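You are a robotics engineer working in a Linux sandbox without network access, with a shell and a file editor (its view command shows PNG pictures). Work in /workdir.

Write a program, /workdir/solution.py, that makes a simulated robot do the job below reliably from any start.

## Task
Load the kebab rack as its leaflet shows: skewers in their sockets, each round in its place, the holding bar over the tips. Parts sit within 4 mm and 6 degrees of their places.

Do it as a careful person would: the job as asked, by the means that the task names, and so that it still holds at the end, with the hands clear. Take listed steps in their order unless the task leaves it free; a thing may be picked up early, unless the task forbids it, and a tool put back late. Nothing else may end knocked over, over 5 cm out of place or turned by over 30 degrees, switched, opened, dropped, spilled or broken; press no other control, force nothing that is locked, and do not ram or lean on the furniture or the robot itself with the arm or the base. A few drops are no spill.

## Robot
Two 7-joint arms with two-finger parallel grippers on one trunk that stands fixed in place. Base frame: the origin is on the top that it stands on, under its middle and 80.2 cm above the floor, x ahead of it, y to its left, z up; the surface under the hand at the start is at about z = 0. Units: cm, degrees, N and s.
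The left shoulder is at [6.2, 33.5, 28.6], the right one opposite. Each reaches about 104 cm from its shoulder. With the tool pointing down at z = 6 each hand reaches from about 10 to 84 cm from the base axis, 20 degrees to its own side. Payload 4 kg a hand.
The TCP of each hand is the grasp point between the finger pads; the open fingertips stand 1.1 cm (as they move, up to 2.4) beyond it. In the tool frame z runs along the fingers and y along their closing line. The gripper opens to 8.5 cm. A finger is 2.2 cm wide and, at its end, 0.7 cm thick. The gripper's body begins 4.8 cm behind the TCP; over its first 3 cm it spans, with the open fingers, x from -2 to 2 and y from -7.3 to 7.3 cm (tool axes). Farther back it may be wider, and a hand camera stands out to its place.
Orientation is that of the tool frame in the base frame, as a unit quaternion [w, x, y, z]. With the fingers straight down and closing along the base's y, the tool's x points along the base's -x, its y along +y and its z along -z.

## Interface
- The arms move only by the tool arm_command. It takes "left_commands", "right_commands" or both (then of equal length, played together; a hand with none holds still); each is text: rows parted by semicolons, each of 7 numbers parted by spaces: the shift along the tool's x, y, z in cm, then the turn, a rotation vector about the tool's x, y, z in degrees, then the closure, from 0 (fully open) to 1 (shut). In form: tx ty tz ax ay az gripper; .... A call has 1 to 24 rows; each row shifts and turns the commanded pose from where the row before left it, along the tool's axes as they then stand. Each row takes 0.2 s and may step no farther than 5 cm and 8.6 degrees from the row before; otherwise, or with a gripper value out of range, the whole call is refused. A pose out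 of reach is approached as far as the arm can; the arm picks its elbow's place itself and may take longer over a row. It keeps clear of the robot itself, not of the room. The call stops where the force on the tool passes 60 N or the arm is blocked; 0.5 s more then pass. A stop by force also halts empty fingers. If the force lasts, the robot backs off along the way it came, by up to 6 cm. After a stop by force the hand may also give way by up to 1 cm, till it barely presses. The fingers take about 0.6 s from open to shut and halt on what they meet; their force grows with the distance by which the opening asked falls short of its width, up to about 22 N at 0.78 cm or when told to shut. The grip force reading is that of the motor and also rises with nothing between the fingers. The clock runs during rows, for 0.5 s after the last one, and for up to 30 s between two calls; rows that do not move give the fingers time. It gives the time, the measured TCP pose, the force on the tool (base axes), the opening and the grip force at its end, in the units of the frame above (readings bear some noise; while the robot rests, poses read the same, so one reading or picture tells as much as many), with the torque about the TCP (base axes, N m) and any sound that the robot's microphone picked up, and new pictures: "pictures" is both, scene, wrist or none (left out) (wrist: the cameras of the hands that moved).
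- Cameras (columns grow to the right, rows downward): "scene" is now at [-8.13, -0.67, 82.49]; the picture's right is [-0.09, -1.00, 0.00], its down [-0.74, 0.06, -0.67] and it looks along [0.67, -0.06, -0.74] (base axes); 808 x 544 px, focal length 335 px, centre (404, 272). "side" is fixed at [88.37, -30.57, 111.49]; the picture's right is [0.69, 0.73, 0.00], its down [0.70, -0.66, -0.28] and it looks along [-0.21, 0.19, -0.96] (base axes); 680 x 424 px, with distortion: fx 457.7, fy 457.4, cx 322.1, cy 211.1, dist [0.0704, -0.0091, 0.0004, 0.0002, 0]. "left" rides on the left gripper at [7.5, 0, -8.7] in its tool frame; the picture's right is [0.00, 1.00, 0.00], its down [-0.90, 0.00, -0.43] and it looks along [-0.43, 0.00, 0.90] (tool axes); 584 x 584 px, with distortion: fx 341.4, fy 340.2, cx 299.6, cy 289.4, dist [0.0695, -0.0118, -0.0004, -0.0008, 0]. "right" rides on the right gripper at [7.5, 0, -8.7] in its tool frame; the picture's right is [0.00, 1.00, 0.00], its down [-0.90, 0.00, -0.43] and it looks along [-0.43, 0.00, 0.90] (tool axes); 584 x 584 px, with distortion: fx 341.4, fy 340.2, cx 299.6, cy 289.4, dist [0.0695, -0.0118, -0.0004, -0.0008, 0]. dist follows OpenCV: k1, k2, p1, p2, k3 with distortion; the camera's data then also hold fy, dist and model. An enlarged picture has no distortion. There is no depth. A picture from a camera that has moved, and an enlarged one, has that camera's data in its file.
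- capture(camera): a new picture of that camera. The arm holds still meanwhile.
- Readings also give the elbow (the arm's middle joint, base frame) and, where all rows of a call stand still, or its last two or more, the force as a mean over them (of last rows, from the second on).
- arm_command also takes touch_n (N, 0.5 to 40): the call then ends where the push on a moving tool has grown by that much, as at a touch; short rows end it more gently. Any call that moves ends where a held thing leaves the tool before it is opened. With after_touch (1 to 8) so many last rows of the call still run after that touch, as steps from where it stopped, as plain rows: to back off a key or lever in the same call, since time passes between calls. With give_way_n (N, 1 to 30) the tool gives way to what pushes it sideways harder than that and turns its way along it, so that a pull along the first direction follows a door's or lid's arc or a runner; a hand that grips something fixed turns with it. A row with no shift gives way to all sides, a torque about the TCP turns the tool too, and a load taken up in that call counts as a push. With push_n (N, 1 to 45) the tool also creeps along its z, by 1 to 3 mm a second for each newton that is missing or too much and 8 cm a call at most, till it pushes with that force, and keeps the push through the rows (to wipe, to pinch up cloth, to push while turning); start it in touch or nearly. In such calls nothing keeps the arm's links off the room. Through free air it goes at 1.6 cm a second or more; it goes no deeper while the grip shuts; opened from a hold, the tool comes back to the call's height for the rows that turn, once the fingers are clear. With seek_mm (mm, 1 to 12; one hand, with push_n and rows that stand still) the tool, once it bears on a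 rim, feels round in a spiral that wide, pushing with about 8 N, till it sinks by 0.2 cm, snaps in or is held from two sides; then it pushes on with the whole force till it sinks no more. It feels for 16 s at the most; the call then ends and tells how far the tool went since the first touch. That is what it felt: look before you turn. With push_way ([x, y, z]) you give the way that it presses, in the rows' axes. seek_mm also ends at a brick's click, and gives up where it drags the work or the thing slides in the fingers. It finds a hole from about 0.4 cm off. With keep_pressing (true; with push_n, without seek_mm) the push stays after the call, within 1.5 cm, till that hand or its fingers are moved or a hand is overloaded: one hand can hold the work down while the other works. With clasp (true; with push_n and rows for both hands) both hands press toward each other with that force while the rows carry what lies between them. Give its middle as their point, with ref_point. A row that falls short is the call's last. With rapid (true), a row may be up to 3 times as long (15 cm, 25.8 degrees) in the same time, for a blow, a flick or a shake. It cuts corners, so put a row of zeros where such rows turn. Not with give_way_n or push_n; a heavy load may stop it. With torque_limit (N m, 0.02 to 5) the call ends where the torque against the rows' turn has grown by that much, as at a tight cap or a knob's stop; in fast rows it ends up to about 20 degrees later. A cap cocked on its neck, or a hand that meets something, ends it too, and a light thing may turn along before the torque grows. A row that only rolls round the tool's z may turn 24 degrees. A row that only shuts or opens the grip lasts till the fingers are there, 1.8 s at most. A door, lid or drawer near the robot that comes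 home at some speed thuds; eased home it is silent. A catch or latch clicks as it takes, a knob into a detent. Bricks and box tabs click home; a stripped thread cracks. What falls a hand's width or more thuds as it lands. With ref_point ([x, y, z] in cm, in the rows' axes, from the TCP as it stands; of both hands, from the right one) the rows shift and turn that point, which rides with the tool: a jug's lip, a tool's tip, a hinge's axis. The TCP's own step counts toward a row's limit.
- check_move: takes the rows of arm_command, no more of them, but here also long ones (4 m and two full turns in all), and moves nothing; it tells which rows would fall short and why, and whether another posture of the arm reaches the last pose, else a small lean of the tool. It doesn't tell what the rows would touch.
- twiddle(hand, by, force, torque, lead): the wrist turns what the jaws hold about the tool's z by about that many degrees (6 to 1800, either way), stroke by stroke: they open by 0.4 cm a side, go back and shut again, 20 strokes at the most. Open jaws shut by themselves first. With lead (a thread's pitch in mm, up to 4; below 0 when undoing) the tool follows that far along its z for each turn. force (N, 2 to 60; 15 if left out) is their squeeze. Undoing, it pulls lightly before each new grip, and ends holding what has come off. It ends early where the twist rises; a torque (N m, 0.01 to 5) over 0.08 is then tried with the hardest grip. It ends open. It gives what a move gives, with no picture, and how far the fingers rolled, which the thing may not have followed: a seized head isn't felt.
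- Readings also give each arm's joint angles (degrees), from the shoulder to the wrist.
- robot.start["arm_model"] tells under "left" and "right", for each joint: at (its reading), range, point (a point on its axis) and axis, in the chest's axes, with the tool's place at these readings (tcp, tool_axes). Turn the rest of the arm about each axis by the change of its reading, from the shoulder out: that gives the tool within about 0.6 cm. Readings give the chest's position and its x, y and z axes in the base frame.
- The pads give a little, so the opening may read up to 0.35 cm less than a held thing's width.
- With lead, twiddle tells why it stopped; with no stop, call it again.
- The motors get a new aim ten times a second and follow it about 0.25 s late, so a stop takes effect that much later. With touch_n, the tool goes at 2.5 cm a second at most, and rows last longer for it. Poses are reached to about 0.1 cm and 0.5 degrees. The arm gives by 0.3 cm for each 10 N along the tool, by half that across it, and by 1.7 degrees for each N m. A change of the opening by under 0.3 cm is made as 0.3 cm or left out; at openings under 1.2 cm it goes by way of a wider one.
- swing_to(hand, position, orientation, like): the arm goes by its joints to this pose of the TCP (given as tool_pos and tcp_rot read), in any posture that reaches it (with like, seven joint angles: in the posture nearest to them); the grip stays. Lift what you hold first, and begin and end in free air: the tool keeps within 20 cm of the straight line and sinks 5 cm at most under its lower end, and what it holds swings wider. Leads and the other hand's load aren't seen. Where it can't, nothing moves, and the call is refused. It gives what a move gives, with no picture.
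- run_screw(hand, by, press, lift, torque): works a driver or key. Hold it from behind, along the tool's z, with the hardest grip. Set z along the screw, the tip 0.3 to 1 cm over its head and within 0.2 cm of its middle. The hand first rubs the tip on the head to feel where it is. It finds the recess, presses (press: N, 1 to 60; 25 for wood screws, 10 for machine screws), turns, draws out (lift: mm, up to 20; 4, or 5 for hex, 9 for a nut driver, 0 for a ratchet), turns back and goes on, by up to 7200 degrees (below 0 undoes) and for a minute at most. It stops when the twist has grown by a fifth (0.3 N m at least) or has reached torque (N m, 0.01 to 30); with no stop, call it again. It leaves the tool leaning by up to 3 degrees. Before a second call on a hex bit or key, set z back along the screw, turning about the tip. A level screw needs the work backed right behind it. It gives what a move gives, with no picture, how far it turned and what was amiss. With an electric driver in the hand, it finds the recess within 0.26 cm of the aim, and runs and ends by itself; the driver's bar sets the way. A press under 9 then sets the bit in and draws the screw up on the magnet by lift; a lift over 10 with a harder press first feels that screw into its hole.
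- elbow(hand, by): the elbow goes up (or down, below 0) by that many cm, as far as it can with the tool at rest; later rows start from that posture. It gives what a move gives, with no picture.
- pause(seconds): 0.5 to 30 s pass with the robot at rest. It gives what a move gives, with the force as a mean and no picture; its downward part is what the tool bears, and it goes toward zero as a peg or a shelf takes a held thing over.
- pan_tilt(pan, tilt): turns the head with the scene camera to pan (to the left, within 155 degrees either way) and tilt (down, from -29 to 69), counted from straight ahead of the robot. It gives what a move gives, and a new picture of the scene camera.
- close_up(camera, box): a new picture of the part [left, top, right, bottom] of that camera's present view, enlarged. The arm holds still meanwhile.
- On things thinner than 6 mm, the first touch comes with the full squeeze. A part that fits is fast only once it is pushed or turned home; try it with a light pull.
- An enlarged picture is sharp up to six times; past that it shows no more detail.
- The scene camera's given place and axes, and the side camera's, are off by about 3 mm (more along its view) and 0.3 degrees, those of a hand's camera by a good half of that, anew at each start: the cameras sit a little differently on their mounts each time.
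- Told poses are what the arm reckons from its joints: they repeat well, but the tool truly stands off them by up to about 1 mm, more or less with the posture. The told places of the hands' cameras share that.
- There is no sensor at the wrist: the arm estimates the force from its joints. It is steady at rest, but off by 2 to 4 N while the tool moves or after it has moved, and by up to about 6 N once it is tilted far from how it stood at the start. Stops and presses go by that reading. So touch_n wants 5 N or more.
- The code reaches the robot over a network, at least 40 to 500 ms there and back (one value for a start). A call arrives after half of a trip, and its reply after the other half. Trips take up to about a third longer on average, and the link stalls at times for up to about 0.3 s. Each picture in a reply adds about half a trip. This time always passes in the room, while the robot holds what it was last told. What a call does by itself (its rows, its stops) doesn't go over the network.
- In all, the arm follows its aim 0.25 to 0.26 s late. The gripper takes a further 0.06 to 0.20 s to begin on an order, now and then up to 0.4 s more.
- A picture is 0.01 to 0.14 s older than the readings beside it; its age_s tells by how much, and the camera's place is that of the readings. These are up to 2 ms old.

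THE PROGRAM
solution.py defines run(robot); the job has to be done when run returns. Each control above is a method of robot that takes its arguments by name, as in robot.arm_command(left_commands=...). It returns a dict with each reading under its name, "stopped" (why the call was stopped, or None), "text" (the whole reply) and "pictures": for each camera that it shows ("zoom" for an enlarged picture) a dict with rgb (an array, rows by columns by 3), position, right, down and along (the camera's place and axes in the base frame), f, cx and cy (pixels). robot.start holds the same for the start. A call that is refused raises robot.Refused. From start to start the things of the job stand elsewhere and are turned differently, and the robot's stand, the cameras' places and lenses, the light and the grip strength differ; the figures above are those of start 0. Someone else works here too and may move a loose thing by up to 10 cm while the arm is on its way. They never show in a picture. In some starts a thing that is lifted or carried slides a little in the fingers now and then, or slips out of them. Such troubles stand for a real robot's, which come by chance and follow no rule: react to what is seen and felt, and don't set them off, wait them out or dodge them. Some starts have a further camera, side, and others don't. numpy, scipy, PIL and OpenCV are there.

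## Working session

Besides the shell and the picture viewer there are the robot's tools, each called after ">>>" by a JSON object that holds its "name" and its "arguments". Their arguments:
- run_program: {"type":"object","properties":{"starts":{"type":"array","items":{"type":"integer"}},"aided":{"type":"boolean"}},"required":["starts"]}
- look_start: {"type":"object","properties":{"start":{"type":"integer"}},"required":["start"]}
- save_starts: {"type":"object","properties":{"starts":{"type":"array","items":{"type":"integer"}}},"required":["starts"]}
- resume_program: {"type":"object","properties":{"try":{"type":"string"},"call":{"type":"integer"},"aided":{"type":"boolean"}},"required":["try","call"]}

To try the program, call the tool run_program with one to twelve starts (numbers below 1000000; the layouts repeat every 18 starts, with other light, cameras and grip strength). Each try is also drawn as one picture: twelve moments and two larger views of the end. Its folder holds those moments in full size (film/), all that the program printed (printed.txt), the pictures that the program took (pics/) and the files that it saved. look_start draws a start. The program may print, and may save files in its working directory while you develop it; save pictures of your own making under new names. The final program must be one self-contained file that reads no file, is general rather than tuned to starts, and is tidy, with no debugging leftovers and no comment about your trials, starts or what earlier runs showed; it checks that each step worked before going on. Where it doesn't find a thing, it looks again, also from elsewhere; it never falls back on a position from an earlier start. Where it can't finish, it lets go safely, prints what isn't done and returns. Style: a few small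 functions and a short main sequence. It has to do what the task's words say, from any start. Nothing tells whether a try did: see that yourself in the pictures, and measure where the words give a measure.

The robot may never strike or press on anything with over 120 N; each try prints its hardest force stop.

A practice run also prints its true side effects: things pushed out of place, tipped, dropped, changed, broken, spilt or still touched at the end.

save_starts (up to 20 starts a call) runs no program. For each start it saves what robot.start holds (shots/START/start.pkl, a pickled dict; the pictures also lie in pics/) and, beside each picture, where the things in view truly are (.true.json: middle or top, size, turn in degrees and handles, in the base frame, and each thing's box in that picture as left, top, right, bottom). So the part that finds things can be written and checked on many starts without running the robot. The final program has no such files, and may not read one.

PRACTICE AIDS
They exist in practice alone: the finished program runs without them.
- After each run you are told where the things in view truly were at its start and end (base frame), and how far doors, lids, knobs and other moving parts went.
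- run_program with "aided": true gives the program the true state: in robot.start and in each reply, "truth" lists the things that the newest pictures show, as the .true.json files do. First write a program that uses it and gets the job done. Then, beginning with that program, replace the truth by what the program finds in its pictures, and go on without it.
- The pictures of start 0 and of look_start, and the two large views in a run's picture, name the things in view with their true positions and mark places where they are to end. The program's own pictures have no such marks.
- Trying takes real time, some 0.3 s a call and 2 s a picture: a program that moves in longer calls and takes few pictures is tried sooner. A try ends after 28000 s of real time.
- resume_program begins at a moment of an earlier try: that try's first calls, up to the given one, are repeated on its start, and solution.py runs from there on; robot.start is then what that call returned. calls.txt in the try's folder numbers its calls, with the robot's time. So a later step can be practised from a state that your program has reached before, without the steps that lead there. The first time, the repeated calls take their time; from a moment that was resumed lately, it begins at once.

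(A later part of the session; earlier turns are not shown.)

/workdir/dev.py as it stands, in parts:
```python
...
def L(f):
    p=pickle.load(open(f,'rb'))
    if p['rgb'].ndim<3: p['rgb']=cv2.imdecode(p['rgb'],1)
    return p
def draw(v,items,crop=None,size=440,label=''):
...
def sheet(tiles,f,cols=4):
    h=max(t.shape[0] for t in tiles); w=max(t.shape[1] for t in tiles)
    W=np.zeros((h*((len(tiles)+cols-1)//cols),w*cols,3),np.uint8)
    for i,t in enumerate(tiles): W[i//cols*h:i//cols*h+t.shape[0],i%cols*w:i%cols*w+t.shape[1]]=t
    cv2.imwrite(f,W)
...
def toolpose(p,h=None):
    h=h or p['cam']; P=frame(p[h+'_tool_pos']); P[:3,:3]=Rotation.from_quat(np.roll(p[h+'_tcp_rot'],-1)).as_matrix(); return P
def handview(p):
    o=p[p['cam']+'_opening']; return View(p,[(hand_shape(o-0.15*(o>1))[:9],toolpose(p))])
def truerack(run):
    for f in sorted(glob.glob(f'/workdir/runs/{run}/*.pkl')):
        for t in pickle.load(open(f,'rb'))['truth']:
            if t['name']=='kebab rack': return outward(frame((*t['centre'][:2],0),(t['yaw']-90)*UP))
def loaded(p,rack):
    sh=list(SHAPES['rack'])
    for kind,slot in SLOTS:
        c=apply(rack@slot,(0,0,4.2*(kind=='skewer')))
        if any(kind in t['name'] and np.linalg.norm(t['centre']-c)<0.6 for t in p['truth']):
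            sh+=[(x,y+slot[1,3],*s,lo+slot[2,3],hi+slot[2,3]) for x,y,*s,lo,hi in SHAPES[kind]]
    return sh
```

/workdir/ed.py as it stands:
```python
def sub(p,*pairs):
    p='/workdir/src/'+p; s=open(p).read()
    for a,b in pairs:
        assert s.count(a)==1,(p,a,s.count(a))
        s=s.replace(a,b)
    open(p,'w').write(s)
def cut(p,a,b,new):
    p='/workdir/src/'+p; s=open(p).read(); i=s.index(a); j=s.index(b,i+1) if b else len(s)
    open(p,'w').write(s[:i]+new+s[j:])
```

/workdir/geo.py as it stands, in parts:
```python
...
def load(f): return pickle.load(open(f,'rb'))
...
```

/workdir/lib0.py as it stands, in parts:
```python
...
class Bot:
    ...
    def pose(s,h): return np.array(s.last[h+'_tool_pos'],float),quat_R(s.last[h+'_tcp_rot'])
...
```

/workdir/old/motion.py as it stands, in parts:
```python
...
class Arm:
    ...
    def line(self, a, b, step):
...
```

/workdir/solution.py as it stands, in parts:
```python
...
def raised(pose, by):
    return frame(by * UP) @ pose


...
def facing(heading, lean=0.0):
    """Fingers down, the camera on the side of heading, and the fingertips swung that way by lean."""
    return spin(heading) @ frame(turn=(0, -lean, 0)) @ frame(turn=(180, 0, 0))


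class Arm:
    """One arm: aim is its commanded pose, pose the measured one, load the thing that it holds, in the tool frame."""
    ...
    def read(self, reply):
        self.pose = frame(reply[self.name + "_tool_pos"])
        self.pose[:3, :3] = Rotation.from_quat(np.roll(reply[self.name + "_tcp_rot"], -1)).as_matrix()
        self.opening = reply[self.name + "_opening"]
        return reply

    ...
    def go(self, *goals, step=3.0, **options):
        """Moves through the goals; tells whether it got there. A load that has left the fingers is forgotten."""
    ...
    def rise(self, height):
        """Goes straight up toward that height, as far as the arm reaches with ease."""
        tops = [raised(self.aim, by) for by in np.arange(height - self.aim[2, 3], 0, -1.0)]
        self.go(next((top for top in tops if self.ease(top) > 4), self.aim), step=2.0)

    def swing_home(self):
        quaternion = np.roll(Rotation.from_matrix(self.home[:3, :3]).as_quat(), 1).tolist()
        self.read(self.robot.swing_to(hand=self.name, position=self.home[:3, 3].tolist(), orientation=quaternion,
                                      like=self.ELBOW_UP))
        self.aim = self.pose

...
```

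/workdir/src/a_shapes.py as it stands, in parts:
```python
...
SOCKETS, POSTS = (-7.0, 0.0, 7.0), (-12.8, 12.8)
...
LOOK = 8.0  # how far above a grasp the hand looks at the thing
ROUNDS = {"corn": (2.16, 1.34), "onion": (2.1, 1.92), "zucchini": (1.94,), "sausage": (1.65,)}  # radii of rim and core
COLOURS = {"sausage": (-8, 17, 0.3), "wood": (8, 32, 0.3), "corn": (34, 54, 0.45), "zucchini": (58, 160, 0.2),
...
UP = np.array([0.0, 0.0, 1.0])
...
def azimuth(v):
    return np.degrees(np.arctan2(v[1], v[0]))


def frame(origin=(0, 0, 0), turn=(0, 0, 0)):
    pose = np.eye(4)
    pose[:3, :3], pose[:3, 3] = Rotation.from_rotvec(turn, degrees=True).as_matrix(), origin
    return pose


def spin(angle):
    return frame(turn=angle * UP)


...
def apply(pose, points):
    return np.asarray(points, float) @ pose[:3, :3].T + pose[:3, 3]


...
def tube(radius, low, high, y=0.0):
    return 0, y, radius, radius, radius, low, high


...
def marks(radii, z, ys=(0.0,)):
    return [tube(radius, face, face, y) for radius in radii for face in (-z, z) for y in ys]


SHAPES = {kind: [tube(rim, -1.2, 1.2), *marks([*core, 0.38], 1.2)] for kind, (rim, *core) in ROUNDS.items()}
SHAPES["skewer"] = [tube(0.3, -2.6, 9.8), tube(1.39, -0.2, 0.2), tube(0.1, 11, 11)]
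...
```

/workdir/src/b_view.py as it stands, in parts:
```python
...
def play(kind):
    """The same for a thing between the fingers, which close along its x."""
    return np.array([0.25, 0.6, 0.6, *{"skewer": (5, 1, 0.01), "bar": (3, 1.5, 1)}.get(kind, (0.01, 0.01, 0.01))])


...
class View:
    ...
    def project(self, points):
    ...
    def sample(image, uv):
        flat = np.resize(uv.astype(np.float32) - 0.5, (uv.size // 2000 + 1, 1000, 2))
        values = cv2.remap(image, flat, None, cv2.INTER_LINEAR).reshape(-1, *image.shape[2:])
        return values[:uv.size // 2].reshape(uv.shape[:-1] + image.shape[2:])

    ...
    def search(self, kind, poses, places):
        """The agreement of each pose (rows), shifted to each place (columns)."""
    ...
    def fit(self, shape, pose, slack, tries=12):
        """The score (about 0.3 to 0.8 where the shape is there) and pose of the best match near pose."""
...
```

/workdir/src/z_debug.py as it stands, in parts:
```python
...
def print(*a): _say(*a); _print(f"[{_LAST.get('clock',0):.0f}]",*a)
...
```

View /workdir/v/a.png

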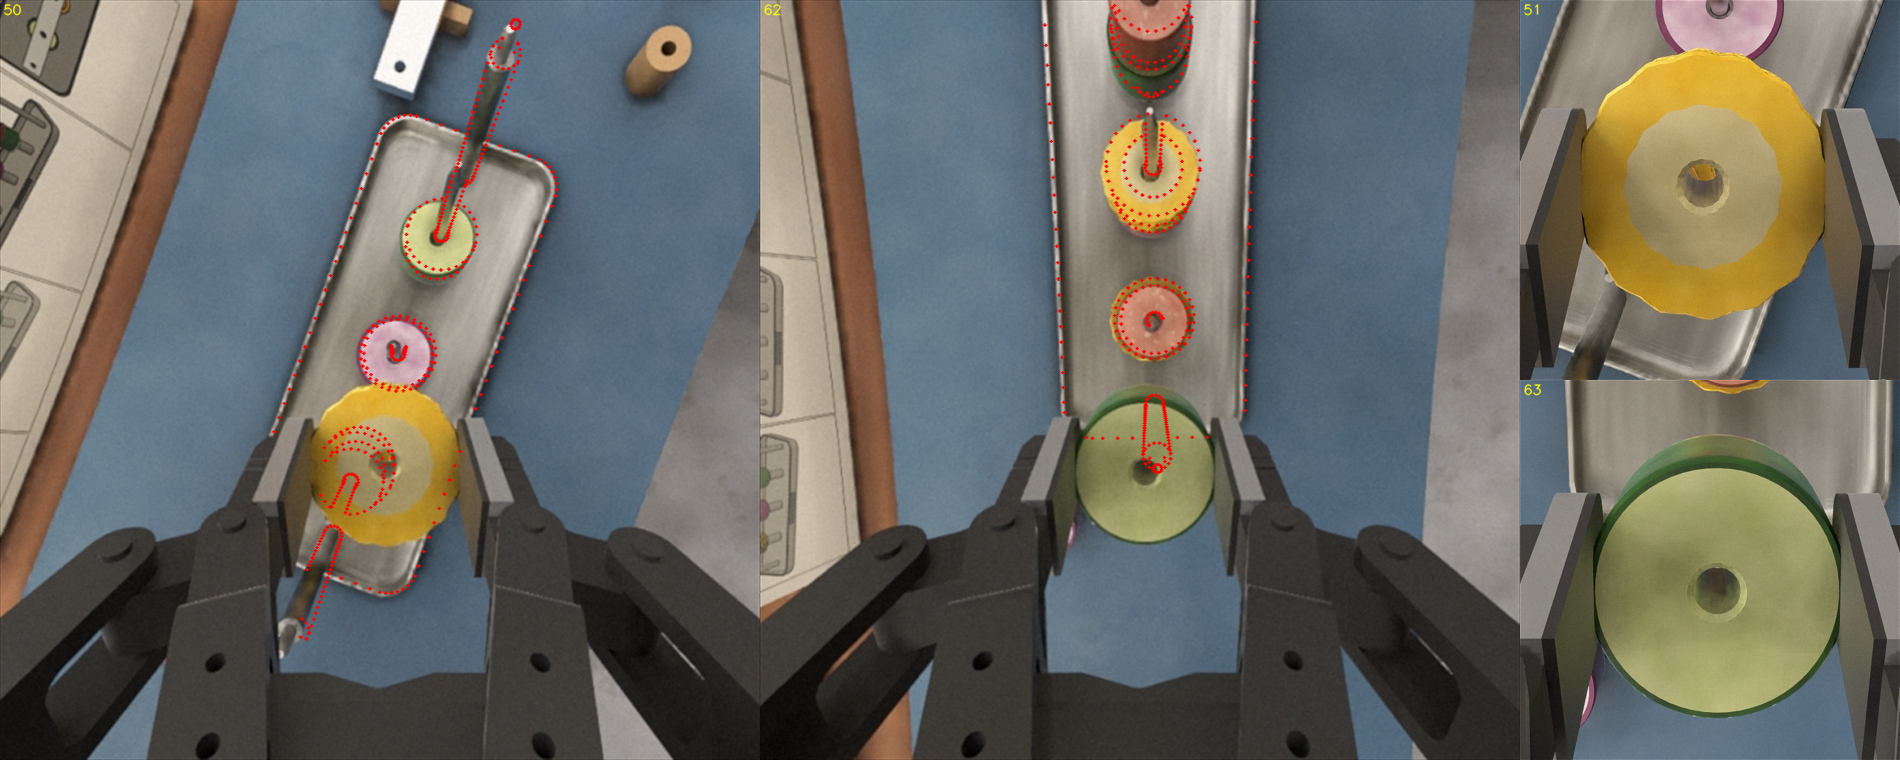

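```bash
cd /workdir && cat > t7.py <<'E'
from dev import *
import re,sys
def pairs(pat):
    for f in sorted(glob.glob(f'runs/{pat}*/log.txt')):
        R=f.split('/')[1]; rack=truerack(R); prev=None
        for l in open(f):
            m=re.search(r' fit #(\d+) (\w+) ',l)
            if m and m[2]=='rack' and prev: yield R,rack,int(m[1])-(prev!='bar'),int(m[1]),prev
            prev=m[2] if m else None
def held_truth(p,kind):
    tool=toolpose(p); t=min((t for t in p['truth'] if kind in t['name']),key=lambda t:np.linalg.norm(t['centre']-tool[:3,3]))
    return frame(np.array(t['centre'])-4.2*UP*(kind=='skewer'),(azimuth(tool[:3,1]))*UP),t['tilt']
if __name__=='__main__':
  rows={}
  rng=np.random.default_rng(1)
  for R,rack,a,b,kind in pairs('017'):
    if kind not in ROUNDS: continue
    pa,pb=L(f'runs/{R}/{a:03d}.pkl'),L(f'runs/{R}/{b:03d}.pkl'); va,vb=handview(pa),handview(pb)
    H,tl=held_truth(pb,kind); tool=toolpose(pa); ax=spin(azimuth(tool[:3,1])+90)[:3,:3]
    s,h=vb.fit(SHAPES[kind],H@frame(rng.normal(0,.1,3)),play(kind),tries=12); eh=(h-H)[:3,3]@ax
    va.hiding.append((SHAPES[kind],H)); sh=loaded(pa,rack)
    y=min(SOCKETS,key=lambda y:np.linalg.norm(apply(rack,(0,y,0))[:2]-apply(tool,(5,0,0))[:2])); tip=(0,y,15.2)
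    out=[]
    start=rack@frame(rng.normal(0,.1,3))
    for name,shape,sl in (('now',sh,[.4,.4,.3,.01,.01,2]),('tilt',sh,[.4,.4,.3,.4,.4,2]),('notray',sh[1:],[.4,.4,.3,.01,.01,2]),('notray+tilt',sh[1:],[.4,.4,.3,.4,.4,2]),
          ('steel',[q for q in sh[1:] if q[2]<0.65 and q[6]>12],[.4,.4,.3,.01,.01,1])):
        if name=='steel': va.hiding.append((sh,rack))
        s2,r=va.fit(shape,start,np.array(sl),tries=4); e=(apply(r,tip)-apply(rack,tip))@ax
        rows.setdefault(name,[]).append(e-eh); out.append(f'{s2:.2f}{e}')
    print(R[4:],b,kind[:4],tl,f'{s:.2f}',eh,*out[::2])
  for k,v in rows.items(): v=np.array(v); print(k,'mean',v.mean(0),'sd',v.std(0),'max',np.sort(np.hypot(v[:,0],v[:,1]))[-4:])
E
python t7.py
```

```text
start0 25 corn 0 0.33 [-0.02  0.02 -0.2 ] 0.45[ 0.02 -0.06 -0.32] 0.43[ 0.01 -0.05 -0.38] 0.29[ 0.02 -0.05 -0.45]
start0 36 onio 0 0.33 [-0.04  0.08 -0.04] 0.35[-0.13  0.07 -0.03] 0.39[-0.12  0.06 -0.08] 0.37[-0.09  0.06 -0.11]
start0 41 zucc 0 0.41 [0.29 0.08 0.21] 0.37[ 0.12  0.09 -0.03] 0.38[ 0.11  0.08 -0.11] 0.44[0.04 0.05 0.05]
start0 46 saus 0 0.46 [-0.06  0.01 -0.1 ] 0.31[ 0.02 -0.03 -0.53] 0.31[ 0.01 -0.03 -0.53] 0.31[-0.07 -0.02 -0.36]
start0 51 corn 0 0.31 [0.2  0.09 0.23] 0.31[-0.    0.11 -0.11] 0.30[ 0.01  0.1  -0.06] 0.33[0.05 0.08 0.02]
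start0 74 saus 0 0.31 [0.17 0.14 0.44] 0.30[ 0.11  0.09 -0.2 ] 0.27[ 0.09  0.09 -0.23] 0.41[ 0.09  0.11 -0.07]
start0 79 zucc 4 0.39 [ 0.12  0.21 -0.19] 0.27[-0.19  0.1   0.15] 0.25[-0.18  0.07  0.15] 0.25[-0.12  0.07  0.12]
start0 84 onio 0 0.39 [-0.01  0.03 -0.37] 0.31[-0.05  0.03 -0.37] 0.31[-0.07  0.03 -0.32] 0.17[-0.56 -0.01 -0.05]
start12 29 corn 0 0.30 [0.07 0.21 0.14] 0.48[-0.11  0.15  0.15] 0.45[-0.1   0.15 -0.14] 0.46[0.03 0.18 0.02]
start12 34 onio 0 0.30 [-0.01  0.28  0.05] 0.45[-0.13  0.23  0.15] 0.46[-0.11  0.23 -0.06] 0.32[-0.06  0.24 -0.12]
start12 39 zucc 0 0.41 [ 0.04 -0.02 -0.08] 0.33[-0.05 -0.03 -0.14] 0.34[-0.03 -0.02 -0.3 ] 0.16[ 0.24  0.02 -0.15]
start12 44 saus 1 0.36 [0.03 0.2  0.21] 0.29[-0.13  0.13  0.14] 0.30[-0.18  0.12 -0.26] 0.28[-0.23  0.12 -0.03]
start12 46 saus 0 0.37 [0.06 0.16 0.19] 0.26[-0.25  0.21 -0.06] 0.29[-0.17  0.2  -0.28] 0.22[-0.5   0.18 -0.17]
start12 51 corn 1 0.23 [0.07 0.25 0.13] 0.29[-0.21  0.26  0.06] 0.26[-0.17  0.26 -0.  ] 0.21[-0.12  0.21 -0.03]
start12 53 corn 0 0.24 [0.1  0.22 0.2 ] 0.23[-0.18  0.26  0.1 ] 0.25[-0.17  0.27 -0.  ] 0.25[-0.11  0.21 -0.04]
start12 58 saus 0 0.41 [0.06 0.2  0.24] 0.29[-0.07  0.18 -0.08] 0.27[-0.09  0.19 -0.13] 0.26[-0.09  0.2  -0.07]
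start12 63 zucc 0 0.25 [-0.04  0.19 -0.06] 0.21[-0.35  0.15  0.13] 0.23[-0.23  0.15 -0.2 ] 0.00[-0.06 -0.03  0.09]
start12 65 zucc 1 0.41 [-0.11  0.25 -0.33] 0.25[-0.15  0.02 -0.35] 0.24[-0.16  0.01 -0.33] 0.00[-0.09 -0.04 -0.15]
start12 70 saus 4 0.31 [-0.07  0.24  0.25] 0.26[-0.22  0.16  0.05] 0.23[-0.17  0.18 -0.02] 0.23[-0.2   0.11  0.03]
start12 81 onio 0 0.30 [ 0.05  0.15 -0.05] 0.32[-0.08  0.15  0.03] 0.27[-0.08  0.17 -0.01] 0.31[-0.1  0.1 -0. ]
start13 25 corn 0 0.23 [0.1  0.18 0.01] 0.44[0.04 0.16 0.04] 0.41[ 0.04  0.17 -0.14] 0.38[ 0.04  0.18 -0.14]
start13 34 onio 0 0.31 [ 0.09 -0.14  0.09] 0.28[-0.02 -0.07  0.09] 0.27[ 0.02 -0.08  0.04] 0.25[ 0.03 -0.06  0.05]
start13 45 zucc 1 0.34 [-0.12  0.01 -0.03] 0.35[-0.03 -0.03 -0.05] 0.37[-0.04 -0.04 -0.13] 0.40[-0.14 -0.03  0.2 ]
start13 50 saus 0 0.38 [ 0.04 -0.19  0.27] 0.28[-0.   -0.11  0.11] 0.24[-0.03 -0.14  0.02] 0.27[ 0.03 -0.12 -0.08]
start13 55 corn 0 0.31 [ 0.03 -0.2   0.18] 0.30[-0.11 -0.04  0.17] 0.27[-0.19 -0.09  0.29] 0.29[-0.35 -0.21 -0.06]
start13 60 saus 0 0.33 [ 0.1  -0.09  0.65] 0.36[-0.13 -0.07  0.2 ] 0.26[-0.14 -0.06  0.14] 0.27[-0.12 -0.1   0.17]
start13 62 saus 0 0.28 [-0.04 -0.16  0.38] 0.35[-0.14 -0.08  0.25] 0.27[-0.16 -0.07  0.17] 0.31[-0.12 -0.11  0.12]
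start13 67 zucc 0 0.37 [ 0.01 -0.15 -0.24] 0.24[-0.02 -0.04 -0.38] 0.15[-0.12 -0.07 -0.55] 0.08[-0.14  0.01 -0.38]
start13 72 saus 0 0.48 [ 0.03 -0.17  0.29] 0.33[-0.06 -0.05  0.1 ] 0.28[-0.15 -0.09  0.21] 0.41[ 0.08 -0.08 -0.05]
start13 77 onio 0 0.35 [-0.17 -0.09  0.04] 0.31[-0.12 -0.07  0.17] 0.25[-0.1  -0.07 -0.01] 0.34[-0.11 -0.08  0.08]
start5 40 corn 0 0.32 [ 0.1  -0.2   0.72] 0.17[ 0.09  0.05 -0.08] 0.07[-0.23  0.19 -0.36] -0.01[-0.49  0.01  0.09]
start5 45 onio 0 0.35 [-0.2  -0.09  0.06] 0.34[-0.05 -0.31  0.21] 0.28[-0.09 -0.31  0.54] 0.13[-0.03 -0.27  0.08]
start5 56 saus 0 0.23 [ 0.09 -0.06  0.47] 0.36[-0.12 -0.    0.11] 0.35[-0.12 -0.01 -0.16] 0.42[-0.36  0.    0.07]
start5 73 zucc 0 0.35 [-0.08 -0.03 -0.41] 0.32[-0.15 -0.02  0.04] 0.31[-0.13 -0.02 -0.02] 0.44[-0.13 -0.01 -0.17]
now mean [-0.11 -0.   -0.11] sd [0.12 0.09 0.25] max [0.28 0.31 0.31 0.33]
tilt mean [-0.12  0.   -0.19] sd [0.11 0.07 0.29] max [0.25 0.26 0.34 0.42]
notray mean [-0.12 -0.   -0.19] sd [0.11 0.1  0.3 ] max [0.25 0.27 0.33 0.52]
notray+tilt mean [-0.11  0.   -0.17] sd [0.1  0.1  0.31] max [0.21 0.26 0.31 0.55]
steel mean [-0.14 -0.02 -0.14] sd [0.19 0.1  0.23] max [0.45 0.55 0.56 0.63]
```

```bash
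cd /workdir && cat > t8.py <<'E'
from t7 import *
rows={}; rng=np.random.default_rng(1); T=[]
for R,rack,a,b,kind in pairs('017'):
    if kind not in ROUNDS: continue
    pa,pb=L(f'runs/{R}/{a:03d}.pkl'),L(f'runs/{R}/{b:03d}.pkl'); va,vb=handview(pa),handview(pb)
    H,tl=held_truth(pb,kind); tool=toolpose(pa); ax=spin(azimuth(tool[:3,1])+90)[:3,:3]
    s,h=vb.fit(SHAPES[kind],H@frame(rng.normal(0,.1,3)*[1,1,0]),np.array([.25,.6,.6,.01,.01,.01]),tries=12); eh=(h-H)[:3,3]@ax
    # slide along the ray to the true height
    ray=h[:3,3]+1.2*UP-vb.eye; h2=frame(ray*(H[2,3]-h[2,3])/ray[2])@h; eh2=(h2-H)[:3,3]@ax
    va.hiding.append((SHAPES[kind],H)); sh=loaded(pa,rack)
    y=min(SOCKETS,key=lambda y:np.linalg.norm(apply(rack,(0,y,0))[:2]-apply(tool,(5,0,0))[:2])); tip=(0,y,15.2)
    tt=min((t for t in pa['truth'] if 'skewer' in t['name']),key=lambda t:np.linalg.norm(t['centre']-apply(rack,(0,y,8.4))))
    out=[]; start=rack@frame(rng.normal(0,.1,3)*[1,1,0])
    for name,shape,sl in (('now',sh,[.4,.4,.3,.01,.01,2]),('zfix',sh,[.4,.4,.01,.01,.01,2]),('one',[q for q in sh[1:] if q[1]==y],[.3,.3,.01,.01,.01,.01]),('onez',[q for q in sh[1:] if q[1]==y],[.3,.3,.3,.01,.01,.01])):
        s2,r=va.fit(shape,start,np.array(sl),tries=4); e=(apply(r,tip)-apply(rack,tip))@ax
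        rows.setdefault(name,[]).append(e-eh); rows.setdefault(name+'2',[]).append(e-eh2); out.append(f'{s2:.2f}{e}')
        if name=='one': T.append(draw(va,[(shape,r)],size=240,label=f'{R[9:]} {b} {s2:.2f}'))
    print(R[4:],b,kind[:4],tl,f'{s:.2f}',eh,eh2[:2],*out[1:3])
for k,v in rows.items(): v=np.array(v); print(k,'mean',v.mean(0),'sd',v.std(0),'max',np.sort(np.hypot(v[:,0],v[:,1]))[-4:])
sheet(T[:24],'v/a.png',8)
E
python t8.py | tail -22
```

```text
start13 25 corn 0 0.23 [0.1  0.18 0.01] [0.1  0.18] 0.44[0.05 0.17 0.  ] 0.73[ 0.04  0.17 -0.  ]
start13 34 onio 0 0.32 [ 0.09 -0.13  0.07] [ 0.08 -0.13] 0.27[-0.01 -0.08  0.  ] 0.41[ 0.06 -0.08  0.  ]
start13 45 zucc 1 0.33 [-0.11  0.01 -0.02] [-0.11  0.01] 0.34[-0.03 -0.03 -0.  ] 0.54[-0.08 -0.05  0.  ]
start13 50 saus 0 0.38 [ 0.04 -0.19  0.27] [-0.02 -0.19] 0.30[ 0.03 -0.14  0.  ] 0.27[-0.1  -0.12  0.  ]
start13 55 corn 0 0.31 [ 0.03 -0.2   0.18] [-0.  -0.2] 0.27[-0.09 -0.06  0.01] 0.29[-0.16 -0.12  0.  ]
start13 60 saus 0 0.33 [ 0.1  -0.09  0.65] [-0.05 -0.09] 0.27[-0.08 -0.06  0.  ] 0.37[-0.15 -0.07  0.  ]
start13 62 saus 0 0.29 [-0.04 -0.16  0.39] [-0.13 -0.16] 0.28[-0.11 -0.07  0.  ] 0.38[-0.17 -0.08  0.  ]
start13 67 zucc 0 0.38 [ 0.01 -0.14 -0.26] [ 0.07 -0.14] 0.30[ 0.05 -0.12  0.  ] 0.25[ 0.03 -0.02  0.  ]
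start13 72 saus 0 0.48 [ 0.03 -0.17  0.29] [ 0.01 -0.18] 0.32[-0.04 -0.07  0.  ] 0.32[ 0.01 -0.07  0.  ]
start13 77 onio 0 0.35 [-0.17 -0.09  0.04] [-0.17 -0.09] 0.29[-0.08 -0.07  0.  ] 0.39[-0.16 -0.08 -0.  ]
start5 40 corn 0 0.33 [ 0.1  -0.2   0.72] [-0.05 -0.21] 0.24[ 0.09 -0.07  0.  ] 0.19[-0.2   0.41 -0.  ]
start5 45 onio 0 0.34 [-0.2  -0.09  0.07] [-0.21 -0.09] 0.26[-0.05 -0.31  0.  ] 0.47[-0.06 -0.29  0.  ]
start5 56 saus 0 0.23 [ 0.09 -0.06  0.47] [-0.02 -0.06] 0.31[-0.1 -0.   0. ] 0.39[-0.09 -0.02  0.  ]
start5 73 zucc 0 0.35 [ 0.1  -0.02  0.19] [ 0.06 -0.01] 0.32[-0.14 -0.02  0.  ] 0.34[-0.13 -0.03  0.  ]
now mean [-0.12 -0.01 -0.11] sd [0.12 0.08 0.2 ] max [0.28 0.31 0.31 0.33]
now2 mean [-0.1  -0.01  0.01] sd [0.11 0.08 0.22] max [0.28 0.29 0.33 0.34]
zfix mean [-0.11 -0.   -0.11] sd [0.11 0.07 0.25] max [0.26 0.27 0.27 0.29]
zfix2 mean [-0.08 -0.    0.  ] sd [0.12 0.07 0.  ] max [0.26 0.27 0.29 0.32]
one mean [-0.11 -0.01 -0.11] sd [0.12 0.13 0.25] max [0.27 0.34 0.35 0.68]
one2 mean [-0.09 -0.    0.  ] sd [0.09 0.13 0.  ] max [0.26 0.3  0.32 0.64]
onez mean [-0.12 -0.    0.07] sd [0.11 0.13 0.35] max [0.26 0.27 0.36 0.69]
onez2 mean [-0.09 -0.    0.18] sd [0.08 0.13 0.24] max [0.22 0.26 0.34 0.64]
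```

View /workdir/v/a.png

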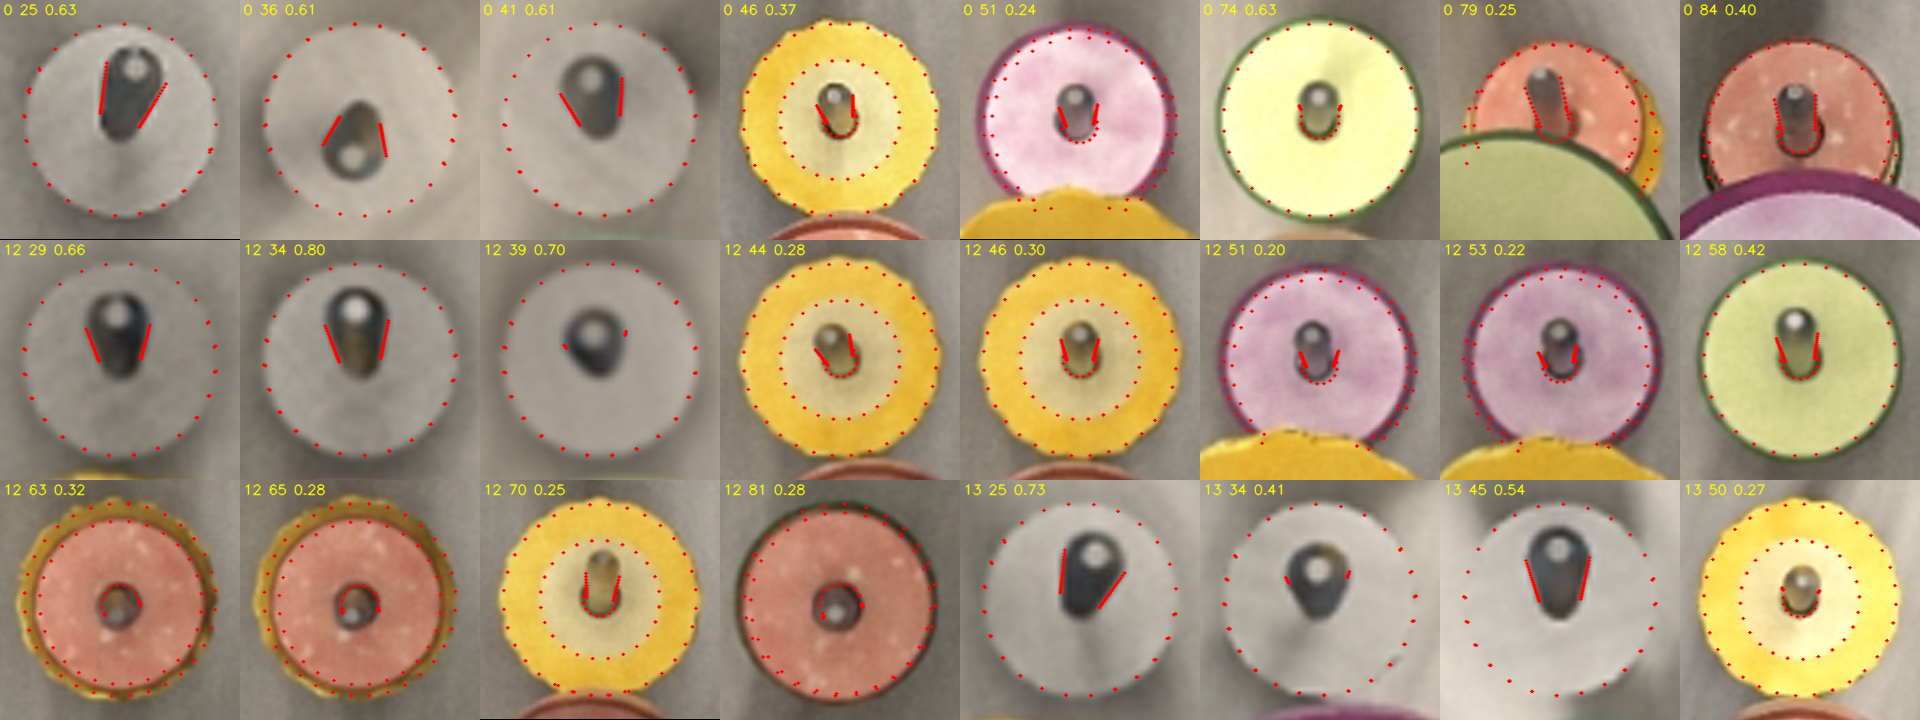

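```bash
cd /workdir && cat src/[a-y]_*.py > solution.py && cat >> solution.py <<'E'

def run(robot):
    import pickle
    arm=Arm(robot,'left'); o=Arm(robot,'right')
    for a in (arm,o): a.rise(40); a.swing_home()
    rng=np.random.default_rng(int(abs(robot.start['left_tool_pos'][0])*100)); D=[]
    arm.width=0
    for i in range(16):
        tool=frame((rng.uniform(50,60),rng.uniform(-10,15),24))@facing(rng.uniform(-110,-40),rng.choice([0,25]))
        grip=frame((0,0,0)) ; foot=np.linalg.inv(tool)@raised(tool,-10.8)
        def err(): return ((arm.pose@foot)-(tool@foot))[:3,3]
        arm.go(raised(frame((1.5,1.5,0))@tool,5)); E=[]
        arm.go(raised(tool,2.3)); E.append(err())
        arm.go(raised(tool,1.2),step=0.5,touch_n=8); E.append(err())
        c=np.zeros(3); gain=[0,1,0.6,1][i%4]
        for k,z in enumerate((0.9,0.6,0.3,0,-0.6)):
            if k==0 or (i%4>1 and k<3): c=c-gain*E[-1]*(1-UP)
            arm.go(raised(frame(c)@tool,z),step=0.2,touch_n=8); E.append(err())
        robot.pause(seconds=2); arm.read(robot.pause(seconds=0.5)); E.append(err())
        D.append((i%4,np.array(E)))
    pickle.dump(D,open('servo.pkl','wb'))
E
```

```text
(no output)
```

>>> {"name": "run_program", "arguments": {"starts": [12,1], "aided": true}}

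```text
start 12: the program ran to its end; ended at 268 s after 164 calls; force stops 0; side effects: none; picture: runs/018_start12/film.png
truly, at the start (base frame, cm): steel skewer middle [62.5, 21.0, 7.8], turned 90.0 degrees; steel skewer middle [62.5, 28.0, 7.8], turned 90.0 degrees; steel skewer middle [62.5, 35.0, 7.8], turned 90.0 degrees; corn round middle [67.4, -30.4, 2.2], turned -37.0 degrees; onion round middle [46.2, -22.7, 2.2], turned 66.0 degrees; zucchini round middle [53.3, -36.1, 2.2], turned 140.0 degrees; sausage round middle [71.1, -17.2, 2.2], turned -171.0 degrees; corn round middle [65.3, -45.9, 2.2], turned -92.0 degrees; sausage round middle [52.4, -47.7, 2.0], turned 112.0 degrees; zucchini round middle [44.0, -14.1, 2.2], turned -1.0 degrees; sausage round middle [60.4, -39.9, 2.2], turned -150.0 degrees; onion round middle [67.9, -10.2, 2.2], turned 94.0 degrees; holding bar middle [47.5, 28.0, 2.6], turned 90.0 degrees; kebab leaflet middle [22.9, -5.1, 13.3], turned 90.0 degrees; kebab rack middle [53.5, -2.0, 7.6], turned 90.0 degrees; blue prep board middle [54.0, -2.0, 1.7], turned 90.0 degrees
truly, at the end (base frame, cm): steel skewer middle [62.5, 21.0, 7.8], turned 90.0 degrees; steel skewer middle [62.5, 28.0, 7.8], turned 90.0 degrees; steel skewer middle [62.5, 35.0, 7.8], turned 90.0 degrees; corn round middle [67.4, -30.4, 2.2], turned -37.0 degrees; onion round middle [46.2, -22.7, 2.2], turned 66.0 degrees; zucchini round middle [53.3, -36.1, 2.2], turned 140.0 degrees; sausage round middle [71.1, -17.2, 2.2], turned -171.0 degrees; corn round middle [65.3, -45.9, 2.2], turned -92.0 degrees; sausage round middle [52.4, -47.7, 2.0], turned 112.0 degrees; zucchini round middle [44.0, -14.1, 2.2], turned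 -1.0 degrees; sausage round middle [60.4, -39.9, 2.2], turned -150.0 degrees; onion round middle [67.9, -10.2, 2.2], turned 94.0 degrees; holding bar middle [47.5, 28.0, 2.6], turned 90.0 degrees; kebab rack middle [53.5, -2.0, 7.6], turned 90.0 degrees; blue prep board middle [54.0, -2.0, 1.7], turned 90.0 degrees; kebab leaflet middle [22.9, -5.1, 13.3], turned 90.0 degrees

start 1: the program ran to its end; ended at 231 s after 164 calls; force stops 0; side effects: none; picture: runs/018_start1/film.png
truly, at the start (base frame, cm): steel skewer middle [62.5, 21.0, 7.8], turned 90.0 degrees; steel skewer middle [62.5, 28.0, 7.8], turned 90.0 degrees; steel skewer middle [62.5, 35.0, 7.8], turned 90.0 degrees; corn round middle [56.0, -22.8, 2.2], turned 61.0 degrees; onion round middle [65.3, -30.5, 2.2], turned -109.0 degrees; zucchini round middle [37.7, -26.3, 2.2], turned 26.0 degrees; sausage round middle [64.3, -45.0, 2.2], turned -1.0 degrees; corn round middle [42.4, -18.4, 2.2], turned 78.0 degrees; sausage round middle [43.6, -10.9, 2.2], turned -6.0 degrees; zucchini round middle [65.5, -10.4, 2.2], turned -178.0 degrees; sausage round middle [56.4, -47.9, 1.9], turned 106.0 degrees; onion round middle [70.6, -38.4, 2.2], turned -15.0 degrees; holding bar middle [47.5, 28.0, 2.6], turned 90.0 degrees; kebab rack middle [53.5, -2.0, 7.6], turned 90.0 degrees; blue prep board middle [54.0, -2.0, 1.7], turned 90.0 degrees; kebab leaflet middle [19.9, 0.8, 13.3], turned 100.0 degrees
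truly, at the end (base frame, cm): steel skewer middle [62.5, 21.0, 7.8], turned 90.0 degrees; steel skewer middle [62.5, 28.0, 7.8], turned 90.0 degrees; steel skewer middle [62.5, 35.0, 7.8], turned 90.0 degrees; corn round middle [56.0, -22.8, 2.2], turned 61.0 degrees; onion round middle [65.3, -30.5, 2.2], turned -109.0 degrees; zucchini round middle [37.7, -26.3, 2.2], turned 26.0 degrees; sausage round middle [64.3, -45.0, 2.2], turned -1.0 degrees; corn round middle [42.4, -18.4, 2.2], turned 78.0 degrees; sausage round middle [43.6, -10.9, 2.2], turned -6.0 degrees; zucchini round middle [65.5, -10.4, 2.2], turned -178.0 degrees; sausage round middle [56.4, -47.9, 1.9], turned 106.0 degrees; onion round middle [70.6, -38.4, 2.2], turned -15.0 degrees; holding bar middle [47.5, 28.0, 2.6], turned 90.0 degrees; kebab rack middle [53.5, -2.0, 7.6], turned 90.0 degrees; blue prep board middle [54.0, -2.0, 1.7], turned 90.0 degrees; kebab leaflet middle [19.9, 0.8, 13.3], turned 100.0 degrees
```

```bash
cd /workdir && python - <<'E'
import pickle,glob,numpy as np
np.set_printoptions(precision=2,suppress=True,linewidth=200)
D=sum((pickle.load(open(f,'rb')) for f in glob.glob('runs/018*/servo.pkl')),[])
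for v in range(4):
    A=np.array([e for k,e in D if k==v]); print(v,'rms xy',np.sqrt((A[:,:,:2]**2).sum(2).mean(0)),'max',np.hypot(A[:,:,0],A[:,:,1]).max(0))
    for e in A[:3]: print('   x',e[:,0],'y',e[:,1])
E
```

```text
0 rms xy [0.27 0.27 0.27 0.24 0.25 0.25 0.27 0.26] max [0.38 0.37 0.35 0.34 0.35 0.34 0.38 0.36]
   x [-0.25 -0.23 -0.24 -0.22 -0.21 -0.21 -0.2  -0.21] y [-0.09 -0.08 -0.05 -0.06 -0.07 -0.07 -0.07 -0.07]
   x [-0.17 -0.25 -0.21 -0.19 -0.23 -0.18 -0.22 -0.2 ] y [-0.18 -0.16 -0.15 -0.16 -0.16 -0.15 -0.15 -0.16]
   x [-0.19 -0.17 -0.18 -0.21 -0.2  -0.26 -0.29 -0.28] y [-0.18 -0.16 -0.18 -0.16 -0.19 -0.17 -0.17 -0.18]
1 rms xy [0.27 0.27 0.05 0.06 0.05 0.05 0.06 0.06] max [0.38 0.36 0.07 0.08 0.08 0.08 0.09 0.09]
   x [-0.23 -0.2   0.03  0.01 -0.01  0.01  0.02  0.06] y [-0.1  -0.1   0.04  0.02  0.03  0.02  0.01 -0.02]
   x [-0.22 -0.21  0.05  0.06  0.07  0.05  0.03  0.06] y [-0.16 -0.16  0.03  0.05  0.03  0.04 -0.    0.02]
   x [-0.21 -0.22 -0.01 -0.01  0.   -0.03 -0.01 -0.01] y [-0.19 -0.2   0.03  0.04  0.01  0.02  0.04  0.04]
2 rms xy [0.26 0.27 0.12 0.07 0.05 0.05 0.04 0.06] max [0.38 0.36 0.16 0.11 0.08 0.08 0.07 0.09]
   x [-0.17 -0.21 -0.07 -0.07 -0.06 -0.03  0.    0.04] y [-0.13 -0.07 -0.02  0.    0.02 -0.03 -0.03 -0.05]
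   x [-0.21 -0.23 -0.08 -0.05 -0.04 -0.02  0.03  0.03] y [-0.13 -0.12 -0.04 -0.05 -0.01 -0.01 -0.03 -0.03]
   x [-0.3  -0.28 -0.11 -0.11 -0.01  0.04 -0.04  0.01] y [-0.19 -0.2  -0.12 -0.01 -0.02 -0.04 -0.05 -0.07]
3 rms xy [0.27 0.29 0.05 0.05 0.04 0.05 0.06 0.06] max [0.46 0.44 0.08 0.07 0.07 0.07 0.1  0.09]
   x [-0.21 -0.25  0.04 -0.02 -0.02 -0.06 -0.05 -0.04] y [-0.1  -0.13  0.06 -0.06 -0.01 -0.02 -0.04 -0.04]
   x [-0.19 -0.21 -0.04 -0.06  0.04  0.02  0.06  0.06] y [-0.13 -0.16 -0.    0.04  0.01  0.01  0.01  0.01]
   x [-0.2  -0.22  0.02  0.    0.05  0.05 -0.02  0.02] y [-0.22 -0.22  0.02 -0.   -0.05 -0.02 -0.01 -0.02]
```

```bash
cd /workdir && cat > t9.py <<'E'
from t7 import *
prof={}; T=[]
for R,rack,a,b,kind in pairs('017'):
    if kind not in ROUNDS: continue
    pb=L(f'runs/{R}/{b:03d}.pkl'); vb=handview(pb); H,tl=held_truth(pb,kind)
    size=[t['size'] for t in pb['truth'] if kind in t['name']][0]
    s,h=vb.fit(SHAPES[kind],H,np.array([.25,.3,.01,.01,.01,.01]),tries=12)
    r=np.arange(0.2,2.5,0.01); an=np.radians(np.arange(0,360,1.))
    P=np.stack([np.outer(np.cos(an),r),np.outer(np.sin(an),r),np.full((len(an),len(r)),1.2)],-1)
    im=vb.sample(np.float32(pb['rgb']),vb.project(apply(h,P.reshape(-1,3)).reshape(P.shape)))
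    if len(prof.setdefault(kind,[]))<3:
        t=np.ascontiguousarray(np.uint8(im[:,:,::-1])); 
        for x in (0.5,1,1.5,2): cv2.line(t,(int((x-.2)*100),0),(int((x-.2)*100),8),(0,0,0))
        cv2.putText(t,R[4:],(60,30),0,.4,(0,0,0)); T.append((kind,t))
    g=np.linalg.norm(np.diff(im,axis=1),axis=2)
    # per angle: positions of peaks, averaged over opposite angles
    out=[]
    for lo,hi in ((0.3,0.43),(0.43,0.6),(ROUNDS[kind][0]-(1 if kind=='corn' else 0.3),ROUNDS[kind][0]-(.6 if kind=='corn' else 0.03)),(ROUNDS[kind][0]-0.03,ROUNDS[kind][0]+0.2)):
        m=(r[1:]>lo)&(r[1:]<hi); out.append(np.median(r[1:][m][g[:,m].argmax(1)])-0.005)
    prof[kind].append((R[9:],pb['cam'][0],size,np.array(out)))
for k,v in prof.items():
    print(k,v[0][2],np.median([x[3] for x in v],0)); print('   ',*[f'{x[0]}{x[1]}{x[3][2:]}' for x in v])
sheet([t for k,t in sorted(T,key=first)],'v/a.png',6)
E
python t9.py
```

```text
corn [4.6, 4.4, 2.4] [0.37 0.45 1.34 2.19]
    0l[1.32 2.18] 0r[1.35 2.19] 12r[1.34 2.19] 12r[1.33 2.21] 12r[1.34 2.21] 13l[1.33 2.19] 13r[1.35 2.19] 5l[1.39 2.28]
onion [4.4, 4.2, 2.4] [0.37 0.47 1.9  2.13]
    0r[1.9  2.11] 0l[1.9  2.12] 12r[1.9  2.13] 12r[1.9  2.13] 13r[1.9  2.14] 13r[1.91 2.13] 5l[1.92 2.13]
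zucchini [4.2, 4.0, 2.4] [0.38 0.47 1.84 1.95]
    0r[1.82 1.94] 0r[1.83 1.95] 12l[1.84 1.95] 12r[1.87 1.94] 12r[1.88 1.95] 13r[1.83 1.95] 13r[1.88 1.95] 5r[1.84 1.94]
sausage [3.6, 3.4, 2.4] [0.37 0.47 1.51 1.7 ]
    0l[1.54 1.65] 0r[1.52 1.69] 12r[1.5 1.7] 12r[1.51 1.7 ] 12r[1.5  1.68] 12r[1.51 1.7 ] 13r[1.53 1.68] 13r[1.51 1.7 ] 13r[1.5  1.71] 13r[1.52 1.71] 5r[1.53 1.68]
```

View /workdir/v/a.png

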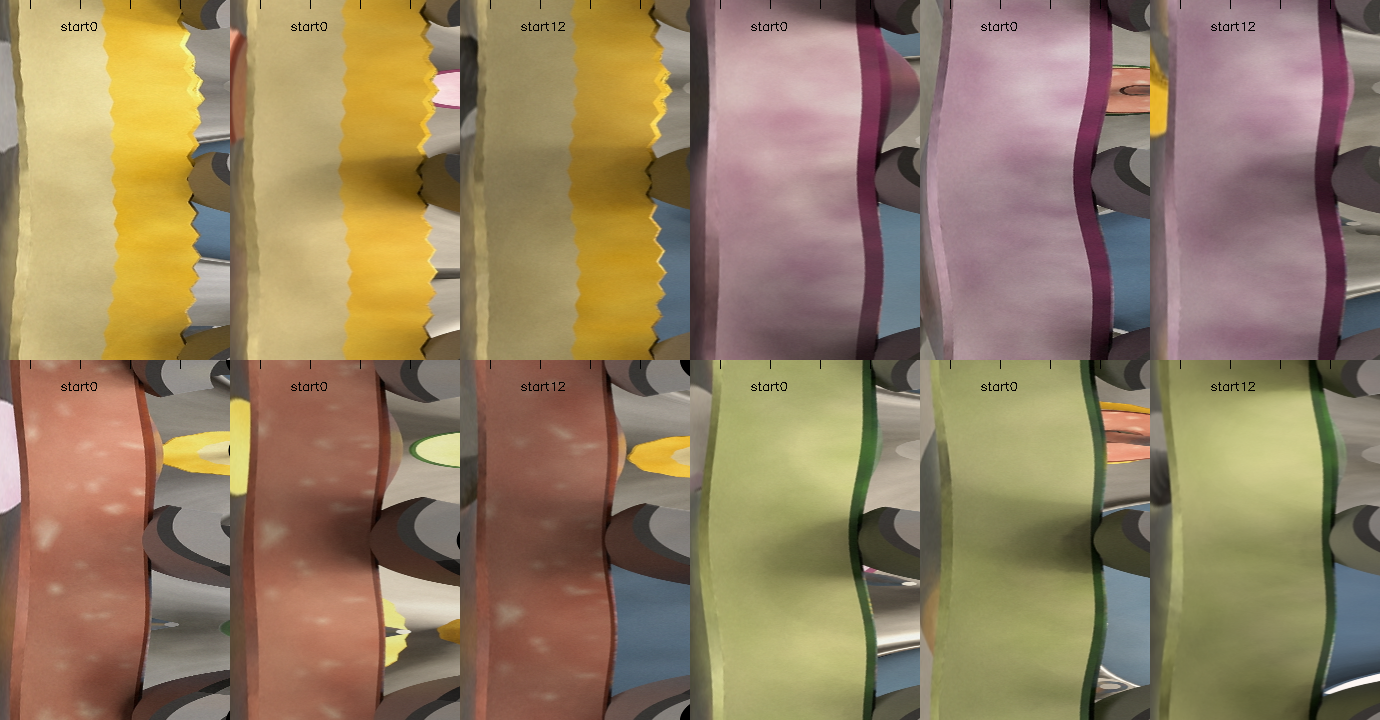

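```bash
cd /workdir && python - <<'E'
from ed import *
sub('a_shapes.py',('''ROUNDS = {"corn": (2.16, 1.34), "onion": (2.1, 1.92), "zucchini": (1.94,), "sausage": (1.65,)}''','''ROUNDS = {"corn": (2.22, 1.35), "onion": (2.15, 1.93), "zucchini": (2.04, 1.92), "sausage": (1.74, 1.63)}'''),
("*marks([*core, 0.38], 1.2)]","*marks([*core, 0.4], 1.2)]"))
E
cat > t8.py <<'E'
from t7 import *
rows={}; rng=np.random.default_rng(1); T=[]
HOLE=[tube(0.47,1.2,1.2),tube(0.37,1.1,1.1)]; TIP=[tube(0.1,0,0),tube(0.3,-1.2,-1.2),tube(0.3,-4,-1.2)]
XY=np.array([.12,.12,.01,.01,.01,.01])
for R,rack,a,b,kind in pairs('017'):
    if kind not in ROUNDS: continue
    pa,pb=L(f'runs/{R}/{a:03d}.pkl'),L(f'runs/{R}/{b:03d}.pkl'); va,vb=handview(pa),handview(pb)
    H,tl=held_truth(pb,kind); tool=toolpose(pa); ax=spin(azimuth(tool[:3,1])+90)[:3,:3]
    s,h=vb.fit(SHAPES[kind],H@frame(rng.normal(0,.1,3)),np.array([.25,.6,.4,.01,.01,.01]),tries=12); eh=(h-H)[:3,3]@ax
    s1,h1=vb.fit(HOLE,h,XY); eh2=(h1-H)[:3,3]@ax
    va.hiding.append((SHAPES[kind],H)); sh=loaded(pa,rack)
    y=min(SOCKETS,key=lambda y:np.linalg.norm(apply(rack,(0,y,0))[:2]-apply(tool,(5,0,0))[:2])); tip=(0,y,15.2)
    tt=min((t for t in pa['truth'] if 'skewer' in t['name']),key=lambda t:np.linalg.norm(t['centre']-apply(rack,(0,y,8.4))))
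    start=rack@frame(rng.normal(0,.1,3)*[1,1,0])
    s2,r=va.fit(sh,start,np.array([.4,.4,.3,.01,.01,2]),tries=4); e=(apply(r,tip)-apply(rack,tip))@ax
    s3,r3=va.fit(TIP,r@frame(tip),XY); e3=(r3[:3,3]-apply(rack,tip))@ax
    for k,v in (('now',e-eh),('hole',e-eh2),('tip',e3-eh),('both',e3-eh2)): rows.setdefault(k,[]).append(v)
    T.append(draw(va,[(TIP,r3)],size=160,label=f'{R[9:]} {b} {s3:.2f}')); T.append(draw(vb,[(HOLE,h1)],size=160,label=f'{s1:.2f}'))
    print(R[4:],b,kind[:4],tl,f'{s:.2f}',eh,f'{s1:.2f}',eh2[:2],f'{s2:.2f}',e,f'{s3:.2f}',e3[:2],'rel',(e3-eh2)[:2])
for k,v in rows.items(): v=np.array(v); print(k,'mean',v.mean(0),'sd',v.std(0),'max',np.sort(np.hypot(v[:,0],v[:,1]))[-4:])
sheet(T[:60],'v/a.png',12)
E
python t8.py
```

```text
Traceback (most recent call last):
  File "/workdir/t8.py", line 10, in <module>
    s1,h1=vb.fit(HOLE,h,XY); eh2=(h1-H)[:3,3]@ax
          ~~~~~~^^^^^^^^^^^
  File "<string>", line 320, in fit
  File "<string>", line 260, in visible
  File "<string>", line 254, in shows
  File "<string>", line 134, in distance
ValueError: not enough values to unpack (expected 7, got 0)
```

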